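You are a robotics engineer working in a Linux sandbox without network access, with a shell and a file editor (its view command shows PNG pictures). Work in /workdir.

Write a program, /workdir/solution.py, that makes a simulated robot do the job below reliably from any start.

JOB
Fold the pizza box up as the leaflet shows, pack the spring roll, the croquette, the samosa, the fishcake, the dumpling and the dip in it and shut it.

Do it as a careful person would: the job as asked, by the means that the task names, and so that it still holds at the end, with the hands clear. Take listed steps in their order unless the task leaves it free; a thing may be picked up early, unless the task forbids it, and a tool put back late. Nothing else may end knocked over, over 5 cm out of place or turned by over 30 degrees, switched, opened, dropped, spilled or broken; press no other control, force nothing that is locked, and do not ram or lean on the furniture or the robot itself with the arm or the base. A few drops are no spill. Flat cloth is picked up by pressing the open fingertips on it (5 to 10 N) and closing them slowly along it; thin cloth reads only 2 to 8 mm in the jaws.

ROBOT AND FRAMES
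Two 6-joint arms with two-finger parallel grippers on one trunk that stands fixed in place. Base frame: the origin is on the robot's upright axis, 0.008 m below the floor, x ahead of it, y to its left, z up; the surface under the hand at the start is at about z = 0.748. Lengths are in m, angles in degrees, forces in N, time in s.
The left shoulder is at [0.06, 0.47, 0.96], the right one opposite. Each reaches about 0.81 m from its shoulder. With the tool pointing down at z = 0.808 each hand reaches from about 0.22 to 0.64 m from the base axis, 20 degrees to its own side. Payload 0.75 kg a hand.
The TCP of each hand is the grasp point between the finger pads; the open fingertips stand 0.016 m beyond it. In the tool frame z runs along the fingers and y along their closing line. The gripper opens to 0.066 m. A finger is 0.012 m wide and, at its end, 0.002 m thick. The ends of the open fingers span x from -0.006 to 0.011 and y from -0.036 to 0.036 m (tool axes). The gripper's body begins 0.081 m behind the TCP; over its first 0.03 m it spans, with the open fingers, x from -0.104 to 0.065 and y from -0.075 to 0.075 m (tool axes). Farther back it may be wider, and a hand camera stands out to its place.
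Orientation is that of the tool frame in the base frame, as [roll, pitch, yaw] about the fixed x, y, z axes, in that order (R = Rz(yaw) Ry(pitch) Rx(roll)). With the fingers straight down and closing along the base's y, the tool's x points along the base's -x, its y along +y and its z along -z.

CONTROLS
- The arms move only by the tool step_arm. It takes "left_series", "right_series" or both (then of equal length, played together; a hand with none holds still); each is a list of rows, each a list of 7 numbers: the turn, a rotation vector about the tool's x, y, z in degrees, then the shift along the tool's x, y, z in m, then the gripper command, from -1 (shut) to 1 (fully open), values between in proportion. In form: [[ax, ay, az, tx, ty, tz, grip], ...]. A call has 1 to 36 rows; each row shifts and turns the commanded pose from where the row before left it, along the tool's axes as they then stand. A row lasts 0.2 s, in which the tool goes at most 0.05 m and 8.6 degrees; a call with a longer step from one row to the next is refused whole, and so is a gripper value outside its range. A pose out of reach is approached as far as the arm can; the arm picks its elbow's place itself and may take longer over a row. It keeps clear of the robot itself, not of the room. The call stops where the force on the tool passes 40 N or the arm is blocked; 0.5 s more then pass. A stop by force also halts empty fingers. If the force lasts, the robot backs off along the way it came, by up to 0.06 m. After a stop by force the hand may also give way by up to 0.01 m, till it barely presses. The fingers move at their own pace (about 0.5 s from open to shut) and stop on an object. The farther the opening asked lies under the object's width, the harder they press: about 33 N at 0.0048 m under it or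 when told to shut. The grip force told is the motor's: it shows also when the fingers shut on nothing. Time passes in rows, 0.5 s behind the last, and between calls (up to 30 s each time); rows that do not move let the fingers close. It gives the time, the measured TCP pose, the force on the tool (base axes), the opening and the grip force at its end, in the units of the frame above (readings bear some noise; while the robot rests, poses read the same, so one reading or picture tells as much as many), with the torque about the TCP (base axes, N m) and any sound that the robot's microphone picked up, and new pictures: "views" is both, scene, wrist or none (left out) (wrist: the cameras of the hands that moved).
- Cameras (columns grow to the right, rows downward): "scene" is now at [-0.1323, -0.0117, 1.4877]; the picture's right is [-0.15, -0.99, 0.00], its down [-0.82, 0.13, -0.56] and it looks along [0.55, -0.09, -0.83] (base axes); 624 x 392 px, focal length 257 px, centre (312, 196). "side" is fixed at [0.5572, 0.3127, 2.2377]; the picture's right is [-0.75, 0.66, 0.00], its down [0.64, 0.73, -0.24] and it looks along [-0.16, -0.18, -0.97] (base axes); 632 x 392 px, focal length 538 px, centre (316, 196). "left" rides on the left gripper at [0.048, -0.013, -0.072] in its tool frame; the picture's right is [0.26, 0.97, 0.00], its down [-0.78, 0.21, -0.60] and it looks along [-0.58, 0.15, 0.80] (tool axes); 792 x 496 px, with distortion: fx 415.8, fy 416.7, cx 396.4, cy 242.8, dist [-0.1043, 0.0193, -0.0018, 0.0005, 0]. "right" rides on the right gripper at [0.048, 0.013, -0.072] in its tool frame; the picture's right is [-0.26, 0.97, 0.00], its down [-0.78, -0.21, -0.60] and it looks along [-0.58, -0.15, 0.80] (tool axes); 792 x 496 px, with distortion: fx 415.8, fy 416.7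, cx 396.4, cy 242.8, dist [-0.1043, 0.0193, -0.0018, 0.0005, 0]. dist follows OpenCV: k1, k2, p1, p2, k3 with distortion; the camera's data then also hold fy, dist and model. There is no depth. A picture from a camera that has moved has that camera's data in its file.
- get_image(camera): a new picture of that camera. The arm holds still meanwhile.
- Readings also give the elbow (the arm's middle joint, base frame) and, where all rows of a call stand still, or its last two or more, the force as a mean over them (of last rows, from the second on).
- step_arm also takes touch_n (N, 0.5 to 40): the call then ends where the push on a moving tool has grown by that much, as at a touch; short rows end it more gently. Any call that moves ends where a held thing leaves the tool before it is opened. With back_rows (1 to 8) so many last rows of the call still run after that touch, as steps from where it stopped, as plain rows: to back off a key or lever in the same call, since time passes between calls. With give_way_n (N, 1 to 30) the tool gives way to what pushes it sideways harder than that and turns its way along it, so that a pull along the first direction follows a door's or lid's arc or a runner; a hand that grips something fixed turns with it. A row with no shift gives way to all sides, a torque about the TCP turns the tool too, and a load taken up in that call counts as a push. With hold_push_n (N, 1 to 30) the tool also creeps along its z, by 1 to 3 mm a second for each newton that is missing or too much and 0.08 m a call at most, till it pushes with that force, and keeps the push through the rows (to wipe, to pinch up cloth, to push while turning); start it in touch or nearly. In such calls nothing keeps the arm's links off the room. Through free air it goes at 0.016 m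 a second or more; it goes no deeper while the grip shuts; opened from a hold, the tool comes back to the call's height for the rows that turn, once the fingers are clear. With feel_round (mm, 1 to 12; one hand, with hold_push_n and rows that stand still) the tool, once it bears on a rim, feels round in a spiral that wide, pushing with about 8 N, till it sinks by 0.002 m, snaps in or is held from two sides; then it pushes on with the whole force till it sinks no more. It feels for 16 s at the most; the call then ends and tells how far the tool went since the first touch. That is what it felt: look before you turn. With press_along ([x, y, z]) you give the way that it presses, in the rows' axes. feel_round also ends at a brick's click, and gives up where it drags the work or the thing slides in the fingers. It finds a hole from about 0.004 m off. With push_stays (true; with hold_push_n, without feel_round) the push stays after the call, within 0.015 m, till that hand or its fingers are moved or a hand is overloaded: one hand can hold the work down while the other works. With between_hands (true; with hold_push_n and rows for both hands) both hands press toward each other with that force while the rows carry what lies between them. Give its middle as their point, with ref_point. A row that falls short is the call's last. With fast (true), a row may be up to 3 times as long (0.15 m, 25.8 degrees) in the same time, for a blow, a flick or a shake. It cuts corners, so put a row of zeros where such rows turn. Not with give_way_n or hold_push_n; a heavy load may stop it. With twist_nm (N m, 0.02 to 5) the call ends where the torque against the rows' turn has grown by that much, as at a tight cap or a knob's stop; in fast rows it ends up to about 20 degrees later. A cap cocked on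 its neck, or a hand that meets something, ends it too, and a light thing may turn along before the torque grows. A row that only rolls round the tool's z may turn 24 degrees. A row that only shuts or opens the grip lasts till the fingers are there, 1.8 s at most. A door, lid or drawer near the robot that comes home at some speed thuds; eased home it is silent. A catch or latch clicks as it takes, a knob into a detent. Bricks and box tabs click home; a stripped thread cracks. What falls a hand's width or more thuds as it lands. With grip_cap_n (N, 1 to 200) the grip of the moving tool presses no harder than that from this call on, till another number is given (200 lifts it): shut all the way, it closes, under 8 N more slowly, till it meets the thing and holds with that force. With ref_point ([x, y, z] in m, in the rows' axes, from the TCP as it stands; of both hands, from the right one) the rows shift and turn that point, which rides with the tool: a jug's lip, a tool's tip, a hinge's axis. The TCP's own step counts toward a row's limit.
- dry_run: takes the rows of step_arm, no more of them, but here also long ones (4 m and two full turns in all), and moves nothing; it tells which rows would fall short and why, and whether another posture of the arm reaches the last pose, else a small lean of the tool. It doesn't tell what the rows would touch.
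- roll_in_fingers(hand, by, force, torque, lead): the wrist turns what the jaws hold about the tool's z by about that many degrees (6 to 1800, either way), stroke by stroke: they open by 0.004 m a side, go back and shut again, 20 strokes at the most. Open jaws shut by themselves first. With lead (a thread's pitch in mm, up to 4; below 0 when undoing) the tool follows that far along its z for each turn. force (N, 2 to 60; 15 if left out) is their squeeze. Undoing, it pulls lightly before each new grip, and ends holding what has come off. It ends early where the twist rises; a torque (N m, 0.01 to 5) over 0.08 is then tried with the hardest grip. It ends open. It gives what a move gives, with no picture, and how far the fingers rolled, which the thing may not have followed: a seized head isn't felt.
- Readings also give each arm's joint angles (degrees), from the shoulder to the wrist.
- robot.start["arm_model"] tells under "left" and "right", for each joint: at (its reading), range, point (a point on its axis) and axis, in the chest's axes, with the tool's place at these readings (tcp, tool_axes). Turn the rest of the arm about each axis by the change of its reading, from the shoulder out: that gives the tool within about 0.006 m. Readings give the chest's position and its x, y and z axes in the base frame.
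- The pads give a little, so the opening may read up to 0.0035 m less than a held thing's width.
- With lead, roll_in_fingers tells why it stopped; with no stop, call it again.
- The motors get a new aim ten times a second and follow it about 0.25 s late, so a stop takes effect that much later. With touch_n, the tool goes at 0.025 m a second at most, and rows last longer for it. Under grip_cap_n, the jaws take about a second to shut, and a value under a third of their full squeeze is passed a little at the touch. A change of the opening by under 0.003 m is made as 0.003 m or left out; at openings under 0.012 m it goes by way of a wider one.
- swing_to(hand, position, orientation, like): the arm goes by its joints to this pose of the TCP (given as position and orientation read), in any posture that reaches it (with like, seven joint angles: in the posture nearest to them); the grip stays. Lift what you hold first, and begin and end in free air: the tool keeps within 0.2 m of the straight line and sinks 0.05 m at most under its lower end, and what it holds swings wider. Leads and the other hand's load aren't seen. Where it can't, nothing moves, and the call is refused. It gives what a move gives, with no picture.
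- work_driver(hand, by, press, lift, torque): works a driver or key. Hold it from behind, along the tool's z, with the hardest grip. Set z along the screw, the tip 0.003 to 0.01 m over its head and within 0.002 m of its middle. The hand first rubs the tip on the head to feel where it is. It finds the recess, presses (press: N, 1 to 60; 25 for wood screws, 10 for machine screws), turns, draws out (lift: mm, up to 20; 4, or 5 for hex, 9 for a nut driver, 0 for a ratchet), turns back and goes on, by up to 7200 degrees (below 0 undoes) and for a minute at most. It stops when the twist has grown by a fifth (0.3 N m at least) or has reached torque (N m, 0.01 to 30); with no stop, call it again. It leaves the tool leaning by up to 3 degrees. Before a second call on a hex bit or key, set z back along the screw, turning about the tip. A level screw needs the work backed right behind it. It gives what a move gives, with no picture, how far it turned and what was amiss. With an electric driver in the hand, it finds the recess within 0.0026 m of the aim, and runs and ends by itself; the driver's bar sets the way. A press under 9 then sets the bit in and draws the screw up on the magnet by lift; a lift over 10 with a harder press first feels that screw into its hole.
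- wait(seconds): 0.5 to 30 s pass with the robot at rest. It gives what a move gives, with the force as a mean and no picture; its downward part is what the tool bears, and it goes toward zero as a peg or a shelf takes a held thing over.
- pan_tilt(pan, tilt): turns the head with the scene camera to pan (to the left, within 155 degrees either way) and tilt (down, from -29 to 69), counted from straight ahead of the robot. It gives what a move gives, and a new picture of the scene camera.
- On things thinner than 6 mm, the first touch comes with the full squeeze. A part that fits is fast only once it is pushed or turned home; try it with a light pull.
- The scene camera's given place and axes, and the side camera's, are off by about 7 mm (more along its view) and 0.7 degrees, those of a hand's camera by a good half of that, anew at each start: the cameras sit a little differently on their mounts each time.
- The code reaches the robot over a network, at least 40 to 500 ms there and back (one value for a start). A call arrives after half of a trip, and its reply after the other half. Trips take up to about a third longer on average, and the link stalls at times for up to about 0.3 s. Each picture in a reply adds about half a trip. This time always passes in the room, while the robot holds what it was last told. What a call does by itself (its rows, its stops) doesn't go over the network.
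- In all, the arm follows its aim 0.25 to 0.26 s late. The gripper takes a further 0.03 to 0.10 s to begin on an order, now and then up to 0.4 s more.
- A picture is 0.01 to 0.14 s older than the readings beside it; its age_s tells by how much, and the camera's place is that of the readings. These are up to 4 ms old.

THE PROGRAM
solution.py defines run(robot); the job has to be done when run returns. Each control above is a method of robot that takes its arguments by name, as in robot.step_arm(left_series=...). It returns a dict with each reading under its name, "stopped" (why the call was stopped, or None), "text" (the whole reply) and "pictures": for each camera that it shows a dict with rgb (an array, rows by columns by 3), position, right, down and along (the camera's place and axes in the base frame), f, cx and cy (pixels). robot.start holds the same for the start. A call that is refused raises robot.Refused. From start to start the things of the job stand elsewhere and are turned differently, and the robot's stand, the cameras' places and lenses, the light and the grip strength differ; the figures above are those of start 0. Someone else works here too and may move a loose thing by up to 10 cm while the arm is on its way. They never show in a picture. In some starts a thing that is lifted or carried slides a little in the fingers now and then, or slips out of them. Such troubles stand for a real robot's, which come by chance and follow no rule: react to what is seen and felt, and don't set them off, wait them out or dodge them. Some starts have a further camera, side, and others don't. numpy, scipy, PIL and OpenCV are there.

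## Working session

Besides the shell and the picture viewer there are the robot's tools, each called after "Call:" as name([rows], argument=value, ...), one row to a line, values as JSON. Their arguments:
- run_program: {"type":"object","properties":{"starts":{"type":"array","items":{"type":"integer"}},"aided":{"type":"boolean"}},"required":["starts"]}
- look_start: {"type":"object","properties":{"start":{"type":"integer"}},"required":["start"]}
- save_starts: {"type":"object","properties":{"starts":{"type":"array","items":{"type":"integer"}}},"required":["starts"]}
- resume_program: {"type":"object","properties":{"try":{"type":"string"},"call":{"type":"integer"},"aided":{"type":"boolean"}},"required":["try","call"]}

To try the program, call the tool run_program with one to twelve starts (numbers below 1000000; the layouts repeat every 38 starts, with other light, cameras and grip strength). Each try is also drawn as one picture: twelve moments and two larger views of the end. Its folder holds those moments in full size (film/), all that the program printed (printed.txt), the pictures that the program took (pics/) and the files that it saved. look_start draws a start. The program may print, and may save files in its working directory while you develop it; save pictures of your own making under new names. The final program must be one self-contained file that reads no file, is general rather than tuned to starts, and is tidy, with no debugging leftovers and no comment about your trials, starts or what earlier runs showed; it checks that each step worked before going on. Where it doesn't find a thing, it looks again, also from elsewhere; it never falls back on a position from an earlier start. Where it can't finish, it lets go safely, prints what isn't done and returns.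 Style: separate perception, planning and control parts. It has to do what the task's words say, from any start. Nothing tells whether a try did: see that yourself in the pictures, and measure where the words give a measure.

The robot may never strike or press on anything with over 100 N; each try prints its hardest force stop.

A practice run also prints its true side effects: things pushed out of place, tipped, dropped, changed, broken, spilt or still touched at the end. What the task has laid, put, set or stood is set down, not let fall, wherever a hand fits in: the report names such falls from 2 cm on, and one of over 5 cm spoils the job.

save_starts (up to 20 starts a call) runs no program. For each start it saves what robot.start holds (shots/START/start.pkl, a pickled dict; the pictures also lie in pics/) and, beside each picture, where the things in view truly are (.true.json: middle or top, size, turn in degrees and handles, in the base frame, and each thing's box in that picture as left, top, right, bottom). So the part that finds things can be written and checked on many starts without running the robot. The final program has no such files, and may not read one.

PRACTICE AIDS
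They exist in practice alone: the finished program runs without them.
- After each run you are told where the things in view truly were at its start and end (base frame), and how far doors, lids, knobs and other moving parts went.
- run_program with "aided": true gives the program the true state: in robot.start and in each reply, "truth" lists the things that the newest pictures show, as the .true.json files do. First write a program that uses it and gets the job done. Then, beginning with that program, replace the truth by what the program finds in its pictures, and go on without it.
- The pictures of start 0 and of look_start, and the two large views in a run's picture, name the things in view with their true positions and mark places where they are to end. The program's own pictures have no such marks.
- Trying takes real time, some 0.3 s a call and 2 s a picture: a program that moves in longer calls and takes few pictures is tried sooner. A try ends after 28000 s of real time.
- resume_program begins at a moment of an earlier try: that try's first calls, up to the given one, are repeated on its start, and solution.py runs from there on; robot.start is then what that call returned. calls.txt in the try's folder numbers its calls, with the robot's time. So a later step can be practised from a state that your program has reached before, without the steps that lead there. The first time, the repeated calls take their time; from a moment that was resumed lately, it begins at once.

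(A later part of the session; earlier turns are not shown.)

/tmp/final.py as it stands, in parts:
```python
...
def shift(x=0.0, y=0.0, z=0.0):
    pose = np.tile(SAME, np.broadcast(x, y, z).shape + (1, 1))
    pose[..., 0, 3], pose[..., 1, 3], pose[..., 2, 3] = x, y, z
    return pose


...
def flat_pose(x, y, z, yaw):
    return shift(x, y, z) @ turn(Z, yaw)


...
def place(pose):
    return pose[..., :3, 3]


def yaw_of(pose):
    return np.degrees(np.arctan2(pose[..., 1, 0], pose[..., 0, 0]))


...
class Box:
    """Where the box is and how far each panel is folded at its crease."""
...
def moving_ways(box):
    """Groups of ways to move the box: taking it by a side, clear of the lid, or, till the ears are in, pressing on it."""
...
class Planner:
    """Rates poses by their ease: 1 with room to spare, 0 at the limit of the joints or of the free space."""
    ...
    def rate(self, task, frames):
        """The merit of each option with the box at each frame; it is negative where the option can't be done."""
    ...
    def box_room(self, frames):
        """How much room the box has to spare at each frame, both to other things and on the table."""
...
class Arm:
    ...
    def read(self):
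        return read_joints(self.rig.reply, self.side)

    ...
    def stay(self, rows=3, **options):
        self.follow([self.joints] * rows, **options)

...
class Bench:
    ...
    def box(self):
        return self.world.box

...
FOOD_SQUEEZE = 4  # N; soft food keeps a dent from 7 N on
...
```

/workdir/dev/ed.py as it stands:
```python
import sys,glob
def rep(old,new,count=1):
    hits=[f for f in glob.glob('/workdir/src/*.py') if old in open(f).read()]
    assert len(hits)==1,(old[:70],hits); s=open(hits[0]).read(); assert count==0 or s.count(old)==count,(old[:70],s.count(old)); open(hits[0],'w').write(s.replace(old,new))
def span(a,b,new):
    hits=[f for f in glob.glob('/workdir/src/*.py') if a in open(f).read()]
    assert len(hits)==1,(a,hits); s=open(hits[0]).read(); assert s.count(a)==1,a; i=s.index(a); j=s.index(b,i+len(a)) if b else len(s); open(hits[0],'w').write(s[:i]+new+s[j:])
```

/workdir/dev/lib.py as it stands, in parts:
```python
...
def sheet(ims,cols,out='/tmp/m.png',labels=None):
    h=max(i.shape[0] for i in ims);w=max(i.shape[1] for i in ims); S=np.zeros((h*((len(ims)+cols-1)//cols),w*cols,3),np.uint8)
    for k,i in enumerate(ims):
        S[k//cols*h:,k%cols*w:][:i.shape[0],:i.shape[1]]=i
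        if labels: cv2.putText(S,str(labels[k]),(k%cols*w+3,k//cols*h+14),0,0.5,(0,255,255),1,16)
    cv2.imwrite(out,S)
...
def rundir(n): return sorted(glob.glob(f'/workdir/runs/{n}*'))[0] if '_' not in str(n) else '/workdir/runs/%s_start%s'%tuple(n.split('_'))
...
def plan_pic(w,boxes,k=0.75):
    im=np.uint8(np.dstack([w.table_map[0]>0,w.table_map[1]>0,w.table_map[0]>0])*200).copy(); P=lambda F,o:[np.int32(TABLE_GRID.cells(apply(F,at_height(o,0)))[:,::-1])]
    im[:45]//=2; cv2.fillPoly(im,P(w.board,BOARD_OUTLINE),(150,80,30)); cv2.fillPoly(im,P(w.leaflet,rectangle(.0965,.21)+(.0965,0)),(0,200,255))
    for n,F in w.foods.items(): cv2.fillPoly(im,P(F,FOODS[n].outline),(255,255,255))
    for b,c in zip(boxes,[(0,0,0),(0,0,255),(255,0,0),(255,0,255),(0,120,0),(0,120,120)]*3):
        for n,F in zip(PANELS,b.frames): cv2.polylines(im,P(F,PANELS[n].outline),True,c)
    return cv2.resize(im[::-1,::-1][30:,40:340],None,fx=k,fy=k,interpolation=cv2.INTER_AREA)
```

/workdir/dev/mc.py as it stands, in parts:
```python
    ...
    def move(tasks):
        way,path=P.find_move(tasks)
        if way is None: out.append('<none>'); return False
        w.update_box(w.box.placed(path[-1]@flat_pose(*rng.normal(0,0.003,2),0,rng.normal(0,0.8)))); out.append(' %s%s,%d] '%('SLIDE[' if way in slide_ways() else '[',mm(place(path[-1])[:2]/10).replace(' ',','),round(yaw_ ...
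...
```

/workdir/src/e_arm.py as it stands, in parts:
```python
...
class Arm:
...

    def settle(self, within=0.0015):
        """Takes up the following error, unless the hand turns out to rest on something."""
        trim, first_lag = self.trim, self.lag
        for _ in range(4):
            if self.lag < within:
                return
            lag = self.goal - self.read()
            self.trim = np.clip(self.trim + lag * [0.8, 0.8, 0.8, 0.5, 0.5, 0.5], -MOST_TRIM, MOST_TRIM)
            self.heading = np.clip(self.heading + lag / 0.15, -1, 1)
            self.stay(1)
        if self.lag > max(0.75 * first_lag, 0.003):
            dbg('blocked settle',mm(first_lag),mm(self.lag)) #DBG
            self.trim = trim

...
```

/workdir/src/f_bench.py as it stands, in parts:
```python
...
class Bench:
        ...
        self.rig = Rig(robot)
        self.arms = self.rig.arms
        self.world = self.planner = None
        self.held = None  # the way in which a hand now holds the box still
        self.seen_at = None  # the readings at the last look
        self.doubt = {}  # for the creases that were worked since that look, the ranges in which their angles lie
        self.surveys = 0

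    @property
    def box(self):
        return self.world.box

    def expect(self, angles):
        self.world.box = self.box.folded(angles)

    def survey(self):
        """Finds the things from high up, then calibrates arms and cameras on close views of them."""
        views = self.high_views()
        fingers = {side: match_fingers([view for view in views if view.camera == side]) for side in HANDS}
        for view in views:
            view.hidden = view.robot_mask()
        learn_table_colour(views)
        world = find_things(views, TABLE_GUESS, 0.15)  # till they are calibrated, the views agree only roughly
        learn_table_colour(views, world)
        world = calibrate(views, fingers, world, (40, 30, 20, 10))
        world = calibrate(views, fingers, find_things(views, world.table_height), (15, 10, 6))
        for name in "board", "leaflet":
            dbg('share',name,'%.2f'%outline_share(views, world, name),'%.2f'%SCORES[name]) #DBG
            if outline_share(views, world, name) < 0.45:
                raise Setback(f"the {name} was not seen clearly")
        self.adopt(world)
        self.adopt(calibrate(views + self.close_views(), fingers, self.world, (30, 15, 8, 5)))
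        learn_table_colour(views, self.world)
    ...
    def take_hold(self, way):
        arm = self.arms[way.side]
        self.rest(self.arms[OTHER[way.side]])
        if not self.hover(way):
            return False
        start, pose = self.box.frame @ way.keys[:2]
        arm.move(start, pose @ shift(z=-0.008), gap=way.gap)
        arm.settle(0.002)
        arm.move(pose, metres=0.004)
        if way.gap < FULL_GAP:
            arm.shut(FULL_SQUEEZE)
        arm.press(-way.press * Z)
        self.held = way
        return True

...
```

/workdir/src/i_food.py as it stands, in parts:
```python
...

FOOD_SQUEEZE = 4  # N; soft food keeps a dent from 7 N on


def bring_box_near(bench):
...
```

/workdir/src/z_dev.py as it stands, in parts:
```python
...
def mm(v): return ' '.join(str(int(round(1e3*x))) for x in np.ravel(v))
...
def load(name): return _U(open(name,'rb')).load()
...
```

```bash
cd /workdir && sed -n 1,150p src/d_plan.py; awk -F'[][]' '$2>=60 && $2<=283' runs/102_start419/out.txt | cut -c1-150 | head -50
```

```text
# ===========================================================================
# Planning: hand poses against the box
# ===========================================================================
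# A spin of 1 or -1 picks one of the two ways round that the hand can take the same grip.

def pry_pose(name, along, skew, spin, box, inside, height, lean, gap):
    """One fingertip stands so far inside a crease; the other reaches out over the panel and is raised by the lean."""
    return (Box(box.frame).crease(name, 0) @ shift(-inside, along, height) @ turn(-Y, lean) @ turn(Z, skew) @ shift(gap / 2)
            @ axes(-Z, spin * Y))


def grip_pose(name, along, pitch, spin, box, angle, radius, back=0.0):
    """The jaws lie on both faces of a panel folded by the angle; the fingers point at the crease, less the pitch.

    Where a wing is folded far, the hand leans away from the lid to leave the inner finger room.
    """
    lean = np.interp(angle, (120, 165), (0, -18 * np.sign(along) * (name in WINGS)))
    return box.crease(name, angle) @ shift(radius, along) @ turn(X, lean) @ turn(Z, pitch) @ shift(back) @ axes(-X, spin * Y)


def poke_pose(x, roll, box, y, z, lean, offset=0.0):
    """The hand leans toward the front about a point of the box frame; the jaws' middle lies the offset behind it."""
    return box.frame @ shift(x, y, z) @ turn(X, lean) @ shift(y=offset) @ turn(Z, roll) @ DOWN


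def lid_point(wall, lid, reach):
    """y and z, in the box frame, of a point on the lid's outer face at a distance from its crease."""
    return place(BLANK.folded({"back wall": wall}).crease("lid", lid) @ shift(reach, 0, -CARD))[..., 1:].T


SIGHT = 18  # degrees off the fingers' direction at which a hand's camera has its clearest view


def viewpoint(target, heading, tilt, distance):
    """Hand pose from which its camera looks at the target."""
    return (shift(*target) @ turn(Z, heading) @ turn(-Y, tilt + SIGHT) @ shift(z=distance) @ turn(Y, SIGHT) @ DOWN
            @ shift(*-place(CAMERA_MOUNT["left"]) * (1, 0, 1)))


def rest_poses(side, target):
    """Hand poses out of the other arm's way, with the target in sight."""
    spots = SHOULDER[side] + np.array([(0.23, -0.04, 0.08), (0.21, -0.04, 0.17), (0.16, 0.13, 0.17)]) * (1, SIGN[side], 1)
    x, y, z = (target - spots - 0.09 * Z).T
    heading, tilt = np.degrees([np.arctan2(y, x), np.arctan2(np.hypot(x, y), -z)])
    return flat_pose(*spots.T, heading) @ turn(-Y, np.clip(tilt - SIGHT, 0, 35)) @ DOWN


def survey_poses(side, variant):
    spots = {"left": [(0.36, 0.19, -8, 25), (0.3, 0.2, 0, 0), (0.34, 0.28, 60, 0), (0.3, 0.42, 0, 0), (0.34, 0.45, -90, 0)],
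             "right": [(0.26, -0.16, 0, 0), (0.29, -0.35, 40, 0), (0.39, -0.36, 90, 0)]}
    x, y, yaw, tilt = np.transpose(spots[side])
    return flat_pose(x, y, 1.04 + 0.012 * variant, yaw + 6 * variant) @ turn(-Y, tilt) @ DOWN


# ===========================================================================
# Planning: the ways in which each piece of work can be done
# ===========================================================================
# A task is a list of options. An option is a tuple of ways that are all needed, the working hand's first.

BLANK = Box(SAME)
TRAY = BLANK.folded(dict.fromkeys(SIDES + EARS + FRONT, 90))
OVERFOLD = dict.fromkeys(SIDES, 141) | dict.fromkeys(EARS, 160) | dict.fromkeys(WINGS, 172)
SIDE_GRIP = 0.019  # how near to a side's crease the fingertips have to be for the jaws to bend it
PRESS_DEPTH = 0.02  # how far below the fingertips the command of a pressing hand lies


class Way:
    """One hand's part in a task.

    It has a pose function and, in the box frame, key poses (the first in free air), points that the card sweeps,
    points that need the table under them, and how far the work may shove the box along x.
    A hand that holds the box still does so at the second key pose, pressing down with some newtons.
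    """

    def __init__(self, side, pose, keys, gap, cost=0.0, sweep=(), footing=(), press=0, shove=0.0):
        self.side, self.pose, self.keys, self.gap, self.cost, self.press = side, pose, np.array(keys), gap, cost, press
        self.sweep, self.footing, self.shove = np.reshape(sweep, (-1, 3)), np.reshape(footing, (-1, 3)), shove


def sweep_of(box, name, angles):
    """Points that the card passes through as a crease is folded."""
    return np.vstack([apply(box.folded({name: np.array(angles)}).panel_frame(part), at_height(PANELS[part].outline, 0))
                      .reshape(-1, 3) for part in carried_by([name])])


def side_by_side(works, holds):
    """Those pairs of a working and a holding way whose hands keep clear of each other."""
    def apart(work, hold):
        spans = hand_balls(work.keys, work.gap)[:, :, None] - hand_balls(hold.keys[1], hold.gap)
        return (np.linalg.norm(spans, axis=-1) - HAND_BALLS[:, 3] - HAND_BALLS[:, 3:]).min()

    return [(work, hold) for work, hold in product(works, holds) if work.side != hold.side and apart(work, hold) > 0.015]


@cache
def pry_task(name, alongs=(0, -0.04, 0.04, -0.07, 0.07), skew=0):
    options = []
    for side, along, spin in product(HANDS, alongs, (1, -1)):
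        pose = partial(pry_pose, name, along, skew, spin)
        keys = [pose(BLANK, *key, FULL_GAP) for key in
                ((-0.02, 0.095, -8), (0.012, 0.05, -5), (0.012, -0.008, -5), (0.012, -PRESS_DEPTH, 0), (0.012, -PRESS_DEPTH, 30))]
        pin = place(pose(BLANK, 0.012, 0, 0, 0))
        shove = 0.009 * (name == "near side")
        options.append((Way(side, pose, keys, FULL_GAP, 2 * abs(along), sweep_of(BLANK, name, [30]), pin, shove=shove),))
    return options


def ear_root_task(ear):
    """Ways to pry a side up at the root of an ear, whose raised edge gives the finger a better hold.

    The hand stands askew, so that its other finger keeps out of the slit beside the ear.
    """
    side = PANELS[ear].parent
    end = PANELS[ear].crease[:3, 0] @ PANELS[side].crease[:3, 1]
    return pry_task(side, (0.1 * end,), 9 * end)


@cache
def ear_lift_task(side):
    return [lift + pry for ear in EARS if PANELS[ear].parent == side
            for lift, pry in product(pry_task(ear, (0,)), ear_root_task(ear))]


@cache
def side_fold_task(name):
    options = []
    for side, along, pitch, spin in product(HANDS, (0, -0.05, 0.05), (0, -20, 20), (1, -1)):
        pose = partial(grip_pose, name, along, pitch, spin)
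        keys = [*shift(0.015 * SIGN[name.split()[0]]) @ pose(BLANK, 90, [0.075, SIDE_GRIP]),
                *pose(BLANK, [85, 110, OVERFOLD[name]], SIDE_GRIP)]
        options.append((Way(side, pose, keys, FULL_GAP, abs(along) + abs(pitch) / 200),))
    return options


@cache
def carry_ways(name):
    ways = []
    for side, along, pitch, spin in product(HANDS, (0, -0.05, 0.05), (0, -30, 30), (1, -1)):
        pose = partial(grip_pose, name, along, pitch, spin)
        ways.append(Way(side, pose, pose(BLANK, 88, 0.025, [0.055, 0]), 0.045, abs(along) + abs(pitch) / 300))
    return ways


@cache
def pin_ways():
    """Ways to hold the blank still by pressing on a part that lies flat."""
    ways = []
    for side, y, lean in (("right", -0.125, 50), ("right", -0.135, 30), ("right", -0.19, 45), ("right", -0.2, 25),
                          ("left", 0.2, -25), ("left", 0.3, 0)):
        for x, roll in product((-0.07, 0, 0.07), (0, 90, 180, 270)):
[62] foods 0 spr76:? cro84:? sam77:? fis83:? dum88:? dip93:?
[66] look 0 box 322 284 y15.5
[66] survey box 322 284 y15.5 leaf 516 362 0 off [-0.1 -0.2 -0.2 -1.4 -1.4  1.6] [ 0.3 -0.1 -0.1 -2.2  0.8 -1.5] di du cr fi sa sp
[66] CK 0 t=156 real=199
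[66] MOVE l[0.04,0] to 288 287 15
[71] look 1 box 323 285 y15.4
[83] look 2 box 303 286 y15.7
[88] look 3 box 304 286 y15.6
[88] ready l[fbe,0,0,1] l[fs,0.1,9,1]
[104] [-2 g62.1 f4 F16][5 g59.7 f8 F17][13 g59.4 f7 F15][21 g58.9 f5 F13][29 g49.3 f0 F4][38 g39.7 f0 F6]
[112] look 4 box 309 283 y15.6 fbe=7
[112] MOVE l[0.04,0] to 288 287 16
[117] look 5 box 309 284 y15.7
[129] look 6 box 296 286 y15.1
[134] look 7 box 296 286 y15.0
[134] ready l[fbe,0,0,1] l[fs,0.1,9,1]
[149] [-2 g62.3 f7 F23][5 g59.2 f7 F22][13 g58.9 f6 F19][21 g58.3 f4 F18][29 g56.0 f6 F14][38 g55.7 f5 F16]
[157] look 8 box 298 285 y14.8 fbe=23
[162] look 9 box 298 285 y14.8
[162] ready l[fs,0.1,9,1]
[178] [-2 g61.5 f12 F15][5 g60.9 f12 F15][13 g60.0 f13 F18][21 g51.9 f4 F9][29 g40.9 f0 F15][38 g31.0 f0 F18]
[186] look 10 box 296 282 y16.7 fs=5
[186] ready l[fs,0.1,9,1]
[200] [-2 g60.9 f11 F16][5 g60.3 f13 F16][13 g58.9 f13 F18][21 g57.7 f13 F23][29 g49.6 f6 F21][38 g45.8 f13 F22]
[208] look 11 box 293 279 y17.2 fs=18
[213] look 12 box 292 279 y17.2
[213] ready l[fs,0,0,1]
[225] [-1 g55.7 f7 F12][6 g47.3 f4 F13][14 g43.5 f12 F13][22 g43.2 f12 F16][30 g42.9 f12 F23][38 g42.3 f13 F24]
[233] look 13 box 291 277 y17.3 fs=33
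[233] ready l[fs,0,0,1]
[245] [-1 g53.9 f7 F19][6 g44.4 f2 F19][14 g35.1 f2 F19][22 g32.8 f2 F23][30 g33.6 f5 F28][38 g33.3 f4 F31]
[253] look 14 box 285 276 y16.3 fs=60
[258] look 15 box 285 276 y16.3
[258] ready l[fs,0,0,1]
[271] look 16 box 290 276 y15.8 fs=83
[271] MOVE None to 290 276 16
[271] MOVE None to 290 276 16
[271] MOVE None to 290 276 16
[271] MOVE None to 290 276 16
[271] MOVE None to 290 276 16
[271] MOVE None to 290 276 16
[271] EXC [('fold_sides', 2160), ('pry_up', 2142), ('get_ready', 1985)] Setback('the box could not be brought to a place where the hands can work on i
[282] look 17 box 290 275 y15.8
[282] MOVE None to 290 275 16
[282] MOVE None to 290 275 16
[282] MOVE None to 290 275 16
[282] MOVE None to 290 275 16
[282] MOVE None to 290 275 16
[282] MOVE None to 290 275 16
[282] EXC [('fold_sides', 2160), ('pry_up', 2142), ('get_ready', 1985)] Setback('the box could not be brought to a place where the hands can work on i
```

```bash
cd /workdir && python3 - <<'E'
exec(open('dev/ed.py').read())
rep('''    def settle(self, within=0.0015):
        """Takes up the following error, unless the hand turns out to rest on something."""
        trim, first_lag = self.trim, self.lag
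        for _ in range(4):
            if self.lag < within:
                return
''','''    @property
    def bearing(self):
        """With how many newtons the hand seems to rest on something."""
        return self.rig.reply[f"{self.side}_wrist_force"][2]

    def ease_off(self, bearing):
        for _ in range(5):
            if self.bearing > bearing:
                self.move(shift(z=0.001) @ self.aim)

    def settle(self, within=0.0015, bearing=25):
        """Takes up the following error, unless the hand turns out to rest on something."""
        trim, first_lag = self.trim, self.lag
        for _ in range(4):
            if self.lag < within or self.bearing > bearing:
                break
''')
rep('''        if self.lag > max(0.75 * first_lag, 0.003):''','''        if self.lag > max(0.75 * first_lag, within, 0.003):''')
rep('''        arm.settle(0.002)
        arm.stay(4, gap=0, squeeze=FOOD_SQUEEZE)
''','''        arm.settle(0.002, LIGHT_TOUCH)
        arm.ease_off(LIGHT_TOUCH)
        arm.stay(4, gap=0, squeeze=FOOD_SQUEEZE)
''')
rep('''keeps a dent from 7 N on
''','''keeps a dent from 7 N on
LIGHT_TOUCH = 7  # N; a fingertip that bears harder on the board sticks there under so soft a squeeze
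''')
E
grep -n "settle(" src/*.py | cut -c1-110; cat dev/replay.py | head -30; cat dev/mc.py; cat dev/sim.py
```

```text
src/e_arm.py:192:    def settle(self, within=0.0015, bearing=25):
src/f_bench.py:171:        arm.settle(0.002)
src/f_bench.py:191:        arm.settle()
src/f_bench.py:207:        arm.settle(0.002)
src/f_bench.py:233:            arm.settle(0.002)
src/g_fold.py:45:    arm.settle()
src/g_fold.py:114:    arm.settle()
src/g_fold.py:163:    arm.settle()
src/g_fold.py:199:        arm.settle()
src/h_lid.py:61:        arm.settle()
src/i_food.py:54:    arm.settle()
src/i_food.py:58:        arm.settle(0.002, LIGHT_TOUCH)
src/i_food.py:72:    arm.settle(0.003)
src/j_shut.py:15:    stopper.settle()
src/j_shut.py:19:    pusher.settle()
src/j_shut.py:61:    arm.settle()
exec(open('/workdir/dev/lib.py').read())
from multiprocessing import Pool
class Fake:
    class Refused(Exception): pass
    def __getattr__(s,n): raise SystemExit
def one(d):
    global LOG,OUT,CALL0
    src=open(d+'/solution.py').read(); G={'__name__':'sol'}; exec(compile(src,d,'exec'),G); os.makedirs('/tmp/rp/'+d[-12:],exist_ok=True); os.chdir('/tmp/rp/'+d[-12:])
    f=Fake(); f.start=pickle.load(open(d+'/log.pkl','rb'))[0][2]|{'pictures':{}}; G['cv2'].imwrite=lambda *a:0
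    G['OUT']=open('out.txt','w'); G['LOG']=G['Log'](f); G['CALL0'],job=G['load'](d+'/ck_0.pkl'); G['tape'](d.split('/')[-1],G['load'](d+'/ck_end.pkl')[0]); R=[]
    r0=G['Planner'].route
    def route(s,side,start,goal,gap,other):
        w=s.world; R.append((G['LOG'].n(),side,start,goal,gap,other,w.box.frame,w.box.angles,dict(w.foods))); return r0(s,side,start,goal,gap,other)
    G['Planner'].route=route; G['checkpoint']=G['save']=lambda *a:0
    try: G['steps'](job,1)
    except BaseException as e: print(d,repr(e)[:80])
    pickle.dump(R,open(d+'/routes.pkl','wb')); return d,len(R),G['LOG'].n(),open('out.txt').read().count('differs')
if __name__=='__main__':
    for r in Pool(2,maxtasksperchild=1).imap(one,[rundir(a) for a in sys.argv[1:]]): print(*r,flush=True)
exec(open('/workdir/dev/lib.py').read())
from multiprocessing import Pool
DR=pickle.load(open('/workdir/dev/drift.pkl','rb'))
def one(arg):
    d,seed=arg; rng=np.random.default_rng(seed+1000*int(d.split('start')[1])); n,b=load(d+'/ck_0.pkl'); w=b.world; P=Planner(w,b.rig.calibration); t0=time.time(); s=int(d.split('start')[1])
    out=['%s L%d #%d: '%(d.split('/')[-1].replace('start',''),s%38,seed)]
    def drift(k):
        v=DR.get(k)
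        if v:
            x,y,a=v[rng.integers(len(v))]; F=w.box.frame@flat_pose(x,y,0,a); w.update_box(w.box.placed(F))
    def move(tasks):
        way,path=P.find_move(tasks)
        if way is None: out.append('<none>'); return False
        w.update_box(w.box.placed(path[-1]@flat_pose(*rng.normal(0,0.003,2),0,rng.normal(0,0.8)))); out.append(' %s%s,%d] '%('SLIDE[' if way in slide_ways() else '[',mm(place(path[-1])[:2]/10).replace(' ',','),round(yaw_of(path[-1])))); return True
    def ready(t,n):
        least=EASILY
        for i in range(6):
            o=P.choose(t,None,least)
            if o: m=P.rate(t,w.box.frame[None]).max(); out.append(n+(str(int(m*10)) if m<0.2 else '')); return o
            if not move([t,*folds_left(w.box)]) and least==BARELY: break
            least=BARELY
        raise Setback(n)
    try:
        for name in P.sides_in_order():
            c=name[0]; o=ready(ear_lift_task(name),c); ear=o[0].pose.args[0]; drift((short(ear),'pry')); w.box=w.box.folded({ear:21})
            for a in [2]*rng.choice([0,0,1,1,2,3])+[13]: ready(ear_root_task(ear),'r'); drift((c+'sroot','pry')); w.box=w.box.folded({name:a})
            for a in [[30,60],[30,60],[20,35,60],[18,25,45,60]][rng.integers(4)]: ready(pry_task(name),'p'); drift((c+'s','pry')); w.box=w.box.folded({name:a})
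            for a in [[83],[83],[83],[65,83]][rng.integers(4)]: ready(side_fold_task(name),'o'); drift(('ns','fold')); w.box=w.box.folded({name:a,ear:0})
        for e in EARS: ready(ear_task(e),'e'); drift((short(e),'fold')); w.box=w.box.folded({e:90})
        ready(front_task(),'R'); w.box=w.box.folded(dict.fromkeys(FRONT+SIDES,90)); drift(('nsroot','pry'))
        ready(back_wall_task(),'L'); w.box=w.box.folded({'back wall':35,'lid':5})
        for n in WINGS: ready(wing_task(n,35,5),'w'); w.box=w.box.folded({n:90})
        ready(flap_task(35,5),'f'); w.box=w.box.folded({'back wall':30,'lid':10,'lid flap':75})
        move([closing_task(30,10,75)]+[reach_task(f.slot) for f in reversed(FOODS.values())]); out.append('{')
        for name in FOODS:
            for k in range(3):
                st=FoodPlanner(P,name).next_stage(); w.foods[name]=st.goal; out.append(st.side[0])
                if FoodPlanner(P,name).is_home(): break
                out.append('>')
        out.append('}'); ready(closing_task(30,10,75),'C')
    except Setback as e: out.append(' FAIL %s'%e); dump('/tmp/mc_%d_%d.pkl'%(s,seed),(w,b.rig.calibration))
    return ''.join(out)+' %ds'%(time.time()-t0)
if __name__=='__main__':
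    ds={int(d.split('start')[1].split('/')[0]):os.path.dirname(d) for d in sorted(glob.glob('/workdir/runs/*/ck_0.pkl')) if d.split('/')[3]>'085'}
    S=[int(a) for a in sys.argv[2:]] or [s for s in ds if s not in (81,91,96,129,271,395)]
    a,b=map(int,sys.argv[1].split(':'))
    for r in Pool(2).imap(one,[(ds[s],k) for k in range(a,b) for s in sorted(S,key=lambda s:s%38)]): print(r,flush=True)
exec(open('/workdir/dev/lib.py').read())
from multiprocessing import Pool
def one(s):
    w=offline_world(s); P=Planner(w,Calibration()); t0=time.time(); boxes=[w.box]; out=f'{s}: '
    m=lambda t:P.rate(t,w.box.frame[None]).max(); order=P.sides_in_order()
    A=[x for n in order for x in((n[0],ear_lift_task(n),{n:12}),(n[0].upper(),pry_task(n),{n:45}),('o',side_fold_task(n),{n:85}))]+[('e',ear_task(n),{n:90}) for n in EARS]
    A+=[('R',front_task(),dict.fromkeys(FRONT,90)),('L',back_wall_task(),{'back wall':35,'lid':5})]+[('w',wing_task(n,35,5),{n:90}) for n in WINGS]+[('f',flap_task(35,5),{'back wall':30,'lid':10,'lid flap':75}),('P',None,{}),('C',closing_task(),{})]
    def move(tasks):
        try: way,path=P.find_move(tasks)
        except Setback: way=None
        if way is None: return '<FAIL>'
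        w.update_box(w.box.placed(path[-1])); boxes.append(w.box); return ' %s%s,%d] '%('[' if standing_sides(w.box) else 'SLIDE[',mm(place(path[-1])[:2]/10).replace(' ',','),round(yaw_of(path[-1])))
    for i,(n,t,after) in enumerate(A):
        if n=='P':
            tasks=[closing_task()]+[reach_task(f.slot) for f in reversed(FOODS.values())]
            if not all(P.choose(t) for t in tasks): out+=move(tasks)
            out+='{'
            for name in FOODS:
                for k in range(3):
                    try: st=FoodPlanner(P,name).next_stage()
                    except Setback: out+='<FAIL>'; del w.foods[name]; break
                    w.foods[name]=st.goal; d=np.linalg.norm(place(inverse(w.box.frame)@st.goal)[:2]-FOODS[name].slot); out+=st.side[0]+'%d'%round(np.degrees(np.arccos(-st.grip[2,2])))
                    if d<0.02: break
                    out+='>' if not w.in_box(st.goal) else '~'
            out+='}'; continue
        if P.choose(t) is None: out+=move([a[1] for a in A[i:-2]] or [t])
        out+=n+(str(int(m(t)*10)) if m(t)<0.3 else ''); w.box=w.box.folded(after)
    return out+' %ds'%(time.time()-t0),plan_pic(w,boxes,0.62 if len(S)>8 else 1.5)
if __name__=='__main__':
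    S=[int(a) for a in sys.argv[1:]] or range(38); R=[r for r in Pool(2).imap(one,S) if not print(r[0],flush=True)]; sheet([r[1] for r in R],8 if len(S)>8 else 3,labels=S)
```

```bash
cd /workdir && rm -f /tmp/m.png && python3 - <<'E'
exec(open('/workdir/dev/lib.py').read())
d=rundir('102_419'); cal,w,looks=load(d+'/looks.pkl')
a=plan_pic(w,[Box(looks[0]['result'][0]),w.box],2.2)
b=cv2.imread(sorted(glob.glob(d+'/c0282_scene.jpg'))[0])
sheet([a,b],2)
E
```

```text
(no output)
```

View /tmp/m.png

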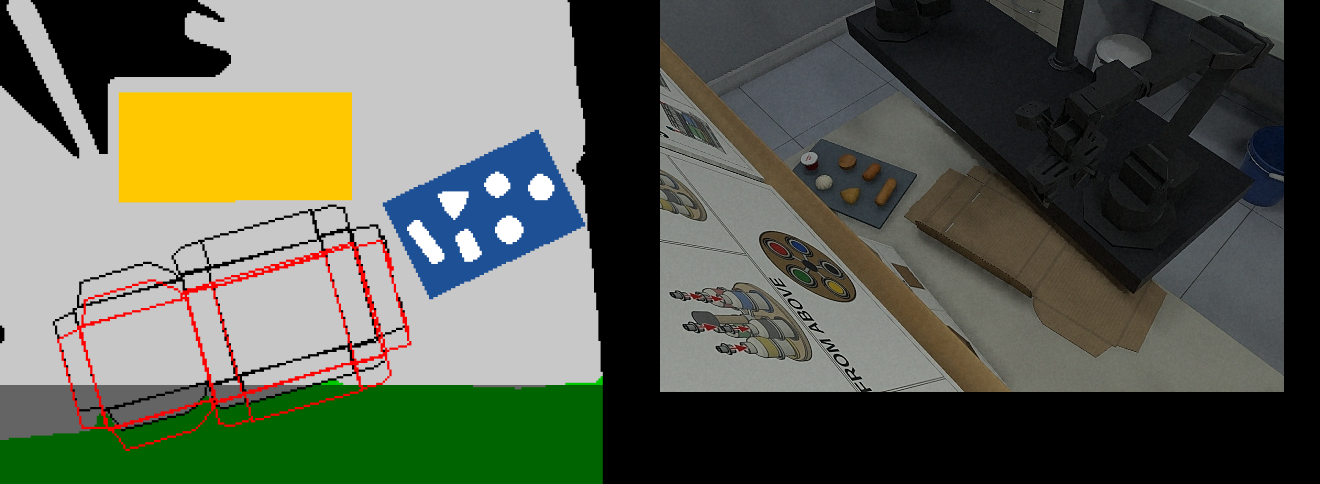

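```bash
cd /workdir && cat src/g_fold.py
```

```text
# ===========================================================================
# Control: folding the tray
# ===========================================================================

def attempts(is_done, complaint, count=3):
    """Counts off attempts till the work is done."""
    for attempt in range(count):
        if is_done():
            return
        yield attempt
    if not is_done():
        raise Setback(complaint)


def bends(bench, name, wanted):
    """Counts off attempts till a crease keeps the wanted angle; after repeated ones a little less will do."""
    for allowance in 0, 0, 3:
        if bench.box.angles[name] > wanted - allowance:
            return
        yield allowance
    if bench.box.angles[name] < wanted - 10:
        raise Setback(f"the {name} does not stay folded")


def pry_once(bench, way):
    """One fingertip pins the card by the crease; the other presses on the panel's edge and lifts it as the hand leans."""
    arm, name = bench.arms[way.side], way.pose.args[0]
    angle, crease = bench.box.angles[name], Box(bench.box.frame).crease(name, 0)
    span = PANELS[name].width * np.cos(np.radians(angle)) + CARD / 2 * np.sin(np.radians(angle))
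    inside = min(0.062 - span, 0.015 if angle < 20 else FULL_GAP)
    pose, pin = partial(way.pose, bench.box), arm.finger_toward(-crease[:3, 0])
    leans = np.arange(24, 40, 2)
    ease = bench.planner.ease(way.side, pose(inside, -PRESS_DEPTH, leans, 0.056), FULL_GAP, bench.planner.things())
    squeeze, push = (7, -12 * Z) if name in EARS else (14, -17 * Z - 3 * crease[:3, 0])
    push *= max(0.85 ** arm.stops, 0.6)  # an arm that has run into its force limit presses less

    def lean_to(lean, width, **options):
        """As the panel rises the card slips under the pin, so the hand goes out to meet the crease."""
        slip = np.interp(lean, (12, 32), (0, 0.012 * (name in SIDES)))
        arm.move(*[pose(inside - slip, arm.fingertip(pin)[2] - crease[2, 3], lean, width)] * 3, degrees=2.5, finger=pin, **options)

    bench.doubt = {name: (max(angle - 15, 0), angle + 50)}
    lean = -5.5 if angle < 12 else -1
    arm.move(pose(inside, 0.05, lean, FULL_GAP), pose(inside, 0.0135, lean, FULL_GAP), gap=FULL_GAP)
    arm.settle()
    if angle < 12:  # the outer fingertip has to lie as low as it can, so it feels for the table first
        arm.move(pose(inside, 0.005, lean, FULL_GAP), metres=0.005)
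        arm.stay(push=-6 * Z, finger=-pin)
        table, lean = arm.fingertip(-pin)[2], 0
        arm.move(*[pose(inside, table + CARD - crease[2, 3], lean, FULL_GAP)] * 3, degrees=3, push=push, finger=pin)
        for wanted in 0.0012, -0.0003:
            lean -= np.degrees((arm.fingertip(-pin)[2] - table - wanted) / FULL_GAP)
            lean_to(lean, FULL_GAP)
    else:
        arm.move(pose(inside, CARD / 2, lean, FULL_GAP), metres=0.005)
        arm.press(push, pin)
    lean_to(lean, FULL_GAP - 0.005, gap=FULL_GAP - 0.016, squeeze=squeeze)
    st=lambda:'[%d g%.1f f%.0f F%d]'%(lean,arm.gap*1e3,bench.rig.reply[arm.side+'_finger_force'],bench.rig.reply[arm.side+'_wrist_force'][2]) #DBG
    s=st() #DBG
    for lean in np.linspace(lean, max(leans[ease > 0], default=22), 6)[1:]:
        lean_to(lean, arm.gap - 0.001, gap=max(arm.gap - 0.01, inside + 0.014), squeeze=squeeze,
                push=push * np.interp(lean, (13, 30), (1, 0.65)))
        s+=st() #DBG
    bench.rig.wait(10)
    dbg(s); snap(arm.side) #DBG
    lean_to(lean, arm.gap, push=-5 * Z)
    lean_to(lean, FULL_GAP, gap=FULL_GAP)
    arm.move(*[shift(z=0.004) @ arm.aim] * 2, push=0)
    arm.move(pose(inside, 0.06, 0, FULL_GAP), bench.box.frame @ way.keys[0])
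    bench.look(arm)


def pry_up(bench, side):
    """Lifts a side off the table; each time its crease keeps a little more of the bend."""
    for _ in attempts(lambda: side in standing_sides(bench.box), f"the {side} would not come up", 10):
        ear = max(carried_by([side]) - {side}, key=bench.box.angles.get)
        if bench.box.angles[side] > 7:
            task = pry_task(side)
        else:
            task = ear_root_task(ear) if bench.box.angles[ear] > 12 else ear_lift_task(side)
        pry_once(bench, bench.get_ready(task)[0])


def overfold(arm, pose, start, top, seconds):
    """Card springs back, so a crease is held well beyond square for a while."""
    arm.move(*pose(np.linspace(start, top, int((top - start) / 6) + 2)), degrees=8)
    if arm.gap < EMPTY_GAP:
        raise Setback("the card slipped out of the jaws")
    arm.rig.wait(seconds)
    snap(arm.side,'scene',OTHER[arm.side]) #DBG
    arm.move(*pose(np.linspace(top, 93, 10)), degrees=8)
    arm.let_go(0.03)
    arm.back_off(0.045)


def fold_sides(bench):
    for name in bench.planner.sides_in_order():
        for _ in bends(bench, name, 80.5):
            pry_up(bench, name)
            way, = bench.get_ready(side_fold_task(name))
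            arm = bench.arms[way.side]
            bench.doubt = {name: (20, 110)}
            bench.grip_side(way, SIDE_GRIP)
            overfold(arm, partial(way.pose, bench.box, radius=SIDE_GRIP), 90, OVERFOLD[name], 20)
            bench.expect(dict.fromkeys(carried_by([name]), 0) | {name: 85})
            bench.look(arm)


def twist(bench, way, name, box, seconds):
    """Grips an upright panel from above and turns it about its crease, which then lies as in the given box."""
    arm, angle = bench.arms[way.side], bench.box.angles[name]
    aside = shift(*place(way.pose(bench.box, angle)) - place(way.pose(box, angle)))
    arm.move(*aside @ way.pose(box, angle, back=[0.04, 0]), gap=way.gap)
    arm.settle()
    arm.grip_card()
    overfold(arm, partial(way.pose, box), angle, OVERFOLD[name], seconds)
    bench.expect({name: 90})
    bench.look(arm)


def fold_ears(bench):
    for name in EARS:
        side = PANELS[name].parent
        for _ in bends(bench, name, 84 if "back" in name else 75):
            way, _ = bench.get_ready(ear_task(name, *rounded_angles(bench.box, [name])))
            bench.doubt = {side: (74, 96), name: (0, 130)}
            twist(bench, way, name, bench.box.folded({side: 90}), 20)


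def roll_front_over(bench, wedge):
    """Shut fingers lift the front; opened, one curls it over the ears while the other stands the wall up."""
    arm, pose = bench.arms[wedge.side], partial(wedge.pose, bench.box)
    bench.slip_under(arm, pose([-0.222, -0.205], 0.005, [32, 38]), 0.4, -3.2)
    snap('right') #DBG
    arm.move(*pose([-0.192, -0.175, -0.15], [0.022, 0.043, 0.063], 40), metres=0.008)
    snap('right') #DBG
    arm.move(pose(-0.15, 0.063, 43, -0.026), gap=0.052, metres=0.012)
    arm.move(*pose([-0.119, -0.092, -0.071, -0.069], [0.075, 0.076, 0.069, 0.049], 43, -0.026), metres=0.006)
    snap('right') #DBG
    curl = inverse(bench.box.frame) @ arm.aim
    bench.expect({"front wall": 90, "wall top": 68, "inner wall": 12})
    bench.release_hold()
    bench.glance(bench.arms[OTHER[wedge.side]])
    if not is_near(bench.box.frame @ curl, arm.aim, 0.008):
        arm.move(bench.box.frame @ curl, metres=0.004)
        bench.glance(bench.arms[OTHER[wedge.side]])


def pinch_front(bench, pinch):
    """The hand pinches the inner wall ever lower against the front wall, and so also feels where that stands."""
    arm, helper, box = bench.arms[pinch.side], bench.arms[OTHER[pinch.side]], bench.box

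    def astride(gap, z, lean=0):
        return pinch.pose(box, -HALF_LENGTH - 0.002, z, lean, gap / 2)

    def sink_to(pose, **options):
        arm.move(*[pose] * 3, metres=0.008, finger=0, **options)
        snap('left') #DBG
        if arm.is_held_up(0.009):
            raise Setback("the fingers do not get down beside the front wall")

    bench.travel(arm, box.frame @ pinch.keys[0], pinch.gap)
    arm.settle()
    arm.move(pinch.pose(box, WALL_TOP_EDGE, 0.052, 0), metres=0.008)
    sink_to(pinch.pose(box, WALL_TOP_EDGE, 0.036, 0), push=-6 * Z)
    for gap, z in (0.04, 0.034), (0.035, 0.025), (0.031, 0.014), (0.029, 0.007), (0.022, 0.007):
        sink_to(astride(gap, z), gap=gap, squeeze=FULL_SQUEEZE if z < 0.01 else 15, push=-5 * Z * (z > 0.02))
    helper.back_off(0.09)
    for _ in attempts(lambda: arm.gap < 0.0093, "the inner wall does not come up to the front wall", 6):
        # Rocking lets the inner wall rise as its tabs scrape over the floor.
        arm.move(astride(0.016, 0.009, 6), *[astride(0.011, 0.009)] * 4, degrees=1.5, gap=0)
        snap('left') #DBG
    thickness = arm.gap
    if thickness < 2 * CARD:
        raise Setback("the inner wall slipped out of the jaws")
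    # Stroke by stroke the fingers work the inner wall down, so that the tabs sink into their slots.
    for _ in range(5):
        if not bench.rig.clicks:
            arm.stay(gap=thickness + 0.003, push=0)
            arm.move(*[astride(0.011, 0.01, 4)] * 2)
            arm.stay(4, gap=0)
            arm.move(astride(0.011, 0.01, -4), degrees=1.5, push=-12 * Z)
            arm.stay(6, gap=thickness - 0.0005)
            snap('left') #DBG
    bench.expect(dict.fromkeys(FRONT, 90))
    bench.rest(helper)
    _, face, _ = apply(inverse(box.frame), arm.fingertip(arm.finger_toward(-box.frame[:3, 1])))[0]
    bench.world.update_box(bench.box.placed(box.frame @ shift(y=face + HALF_LENGTH + 0.001)))
    arm.let_go(FULL_GAP)
    arm.move(pinch.pose(bench.box, -0.085, 0.1, 0), metres=0.012)
    snap('left') #DBG


def press_tabs_in(bench, way):
    arm, pose = bench.arms[way.side], partial(way.pose, bench.box, lean=0)
    bench.travel(arm, bench.box.frame @ way.keys[0], 0)
    for aside, newtons in (0, 20), (0.003, 24), (-0.003, 24):
        arm.move(pose(WALL_TOP_EDGE + aside, 0.061))
        arm.settle()
        arm.move(pose(WALL_TOP_EDGE + aside, 0.054), metres=0.004)
        arm.press(-12 * Z)
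        arm.stay(5, push=-newtons * Z)
        snap('left') #DBG
        arm.stay(4, push=0)
        arm.move(pose(WALL_TOP_EDGE + aside, 0.085))
        if bench.rig.clicks:
            return


def fold_front(bench):
    """The front is locked once its tabs have been heard to click."""
    for _ in attempts(lambda: bench.rig.clicks, "the tabs of the front wall do not click in"):
        wedge, _, pinch, press = bench.get_ready(front_task())
        bench.doubt = dict.fromkeys(FRONT, (0, 90))
        roll_front_over(bench, wedge)
        pinch_front(bench, pinch)
        if not bench.rig.clicks:
            bench.look(bench.arms[pinch.side])
        if bench.box.angles["front wall"] > 75:
            bench.doubt = dict.fromkeys(FRONT, (0, 90))
            press_tabs_in(bench, press)
        if not bench.rig.clicks:
            bench.stand_back(bench.arms[pinch.side])
    bench.expect(dict.fromkeys(SIDES + EARS[:2] + FRONT, 90))
    bench.doubt = {}
```

```bash
cd /workdir && cat > dev/why.py <<'E'
exec(open('/workdir/dev/lib.py').read())
d=rundir(sys.argv[1]); n,b=load(d+'/ck_end.pkl'); w=b.world; P=Planner(w,b.rig.calibration); task=eval(sys.argv[2])
now=w.box.frame; print('now',mm(place(now)),yaw_of(now),'room',P.box_room(now[None]))
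for ways in moving_ways(w.box): print('ways',len(ways),P.rate([(x,) for x in ways],now[None]).max())
x,y,yaw=np.reshape(np.meshgrid(np.arange(0.25,0.6,0.00625),np.arange(-0.1,0.5,0.0125),np.arange(-48,49,4)),(3,-1)); F=flat_pose(x,y,now[2,3],yaw)
room=np.concatenate([P.box_room(F[i:i+1000]) for i in range(0,len(F),1000)]); ok=room>-0.012; F=F[ok]; room=room[ok]; print(ok.sum(),(room>0).sum())
m=P.rate(task,F).max(0)
for lim in 0,-0.004,-0.008,-0.012:
    i=np.where(room>lim,m,-9).argsort()[::-1][:3]
    print(lim,*['[%s y%d m%.2f r%.1f]'%(mm(place(F[j])[:2]),round(yaw_of(F[j])),m[j],room[j]*1e3) for j in i])
E
OMP_NUM_THREADS=1 python3 dev/why.py 102_419 "ear_lift_task('near side')" & OMP_NUM_THREADS=1 python3 dev/why.py 102_419 "pry_task('near side')" > /tmp/o2; wait; cat /tmp/o2
```

```text
now 290 276 737 15.819102282892707 room [0.021]
ways 36 1.0
ways 12 0.92
2666 1489
0 [362 487 y-20 m0.20 r0.9] [369 487 y-16 m0.14 r2.3] [369 475 y-16 m0.14 r1.3]
-0.004 [362 487 y-20 m0.20 r0.9] [356 487 y-24 m0.20 r-2.7] [369 487 y-16 m0.14 r2.3]
-0.008 [362 475 y-20 m0.20 r-4.7] [362 487 y-20 m0.20 r0.9] [356 487 y-24 m0.20 r-2.7]
-0.012 [362 475 y-20 m0.20 r-4.7] [362 487 y-20 m0.20 r0.9] [356 487 y-24 m0.20 r-2.7]
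now 290 276 737 15.819102282892707 room [0.021]
ways 36 1.0
ways 12 0.92
2666 1489
0 [400 425 y0 m0.02 r1.0] [300 362 y0 m-0.13 r6.7] [281 337 y-12 m-0.13 r19.5]
-0.004 [400 412 y0 m0.03 r-2.2] [400 425 y0 m0.02 r1.0] [375 487 y-16 m-0.02 r-3.6]
-0.008 [369 475 y-20 m0.04 r-4.9] [369 487 y-20 m0.04 r-4.9] [400 412 y0 m0.03 r-2.2]
-0.012 [362 487 y-24 m0.11 r-8.1] [369 475 y-20 m0.04 r-4.9] [369 487 y-20 m0.04 r-4.9]
```

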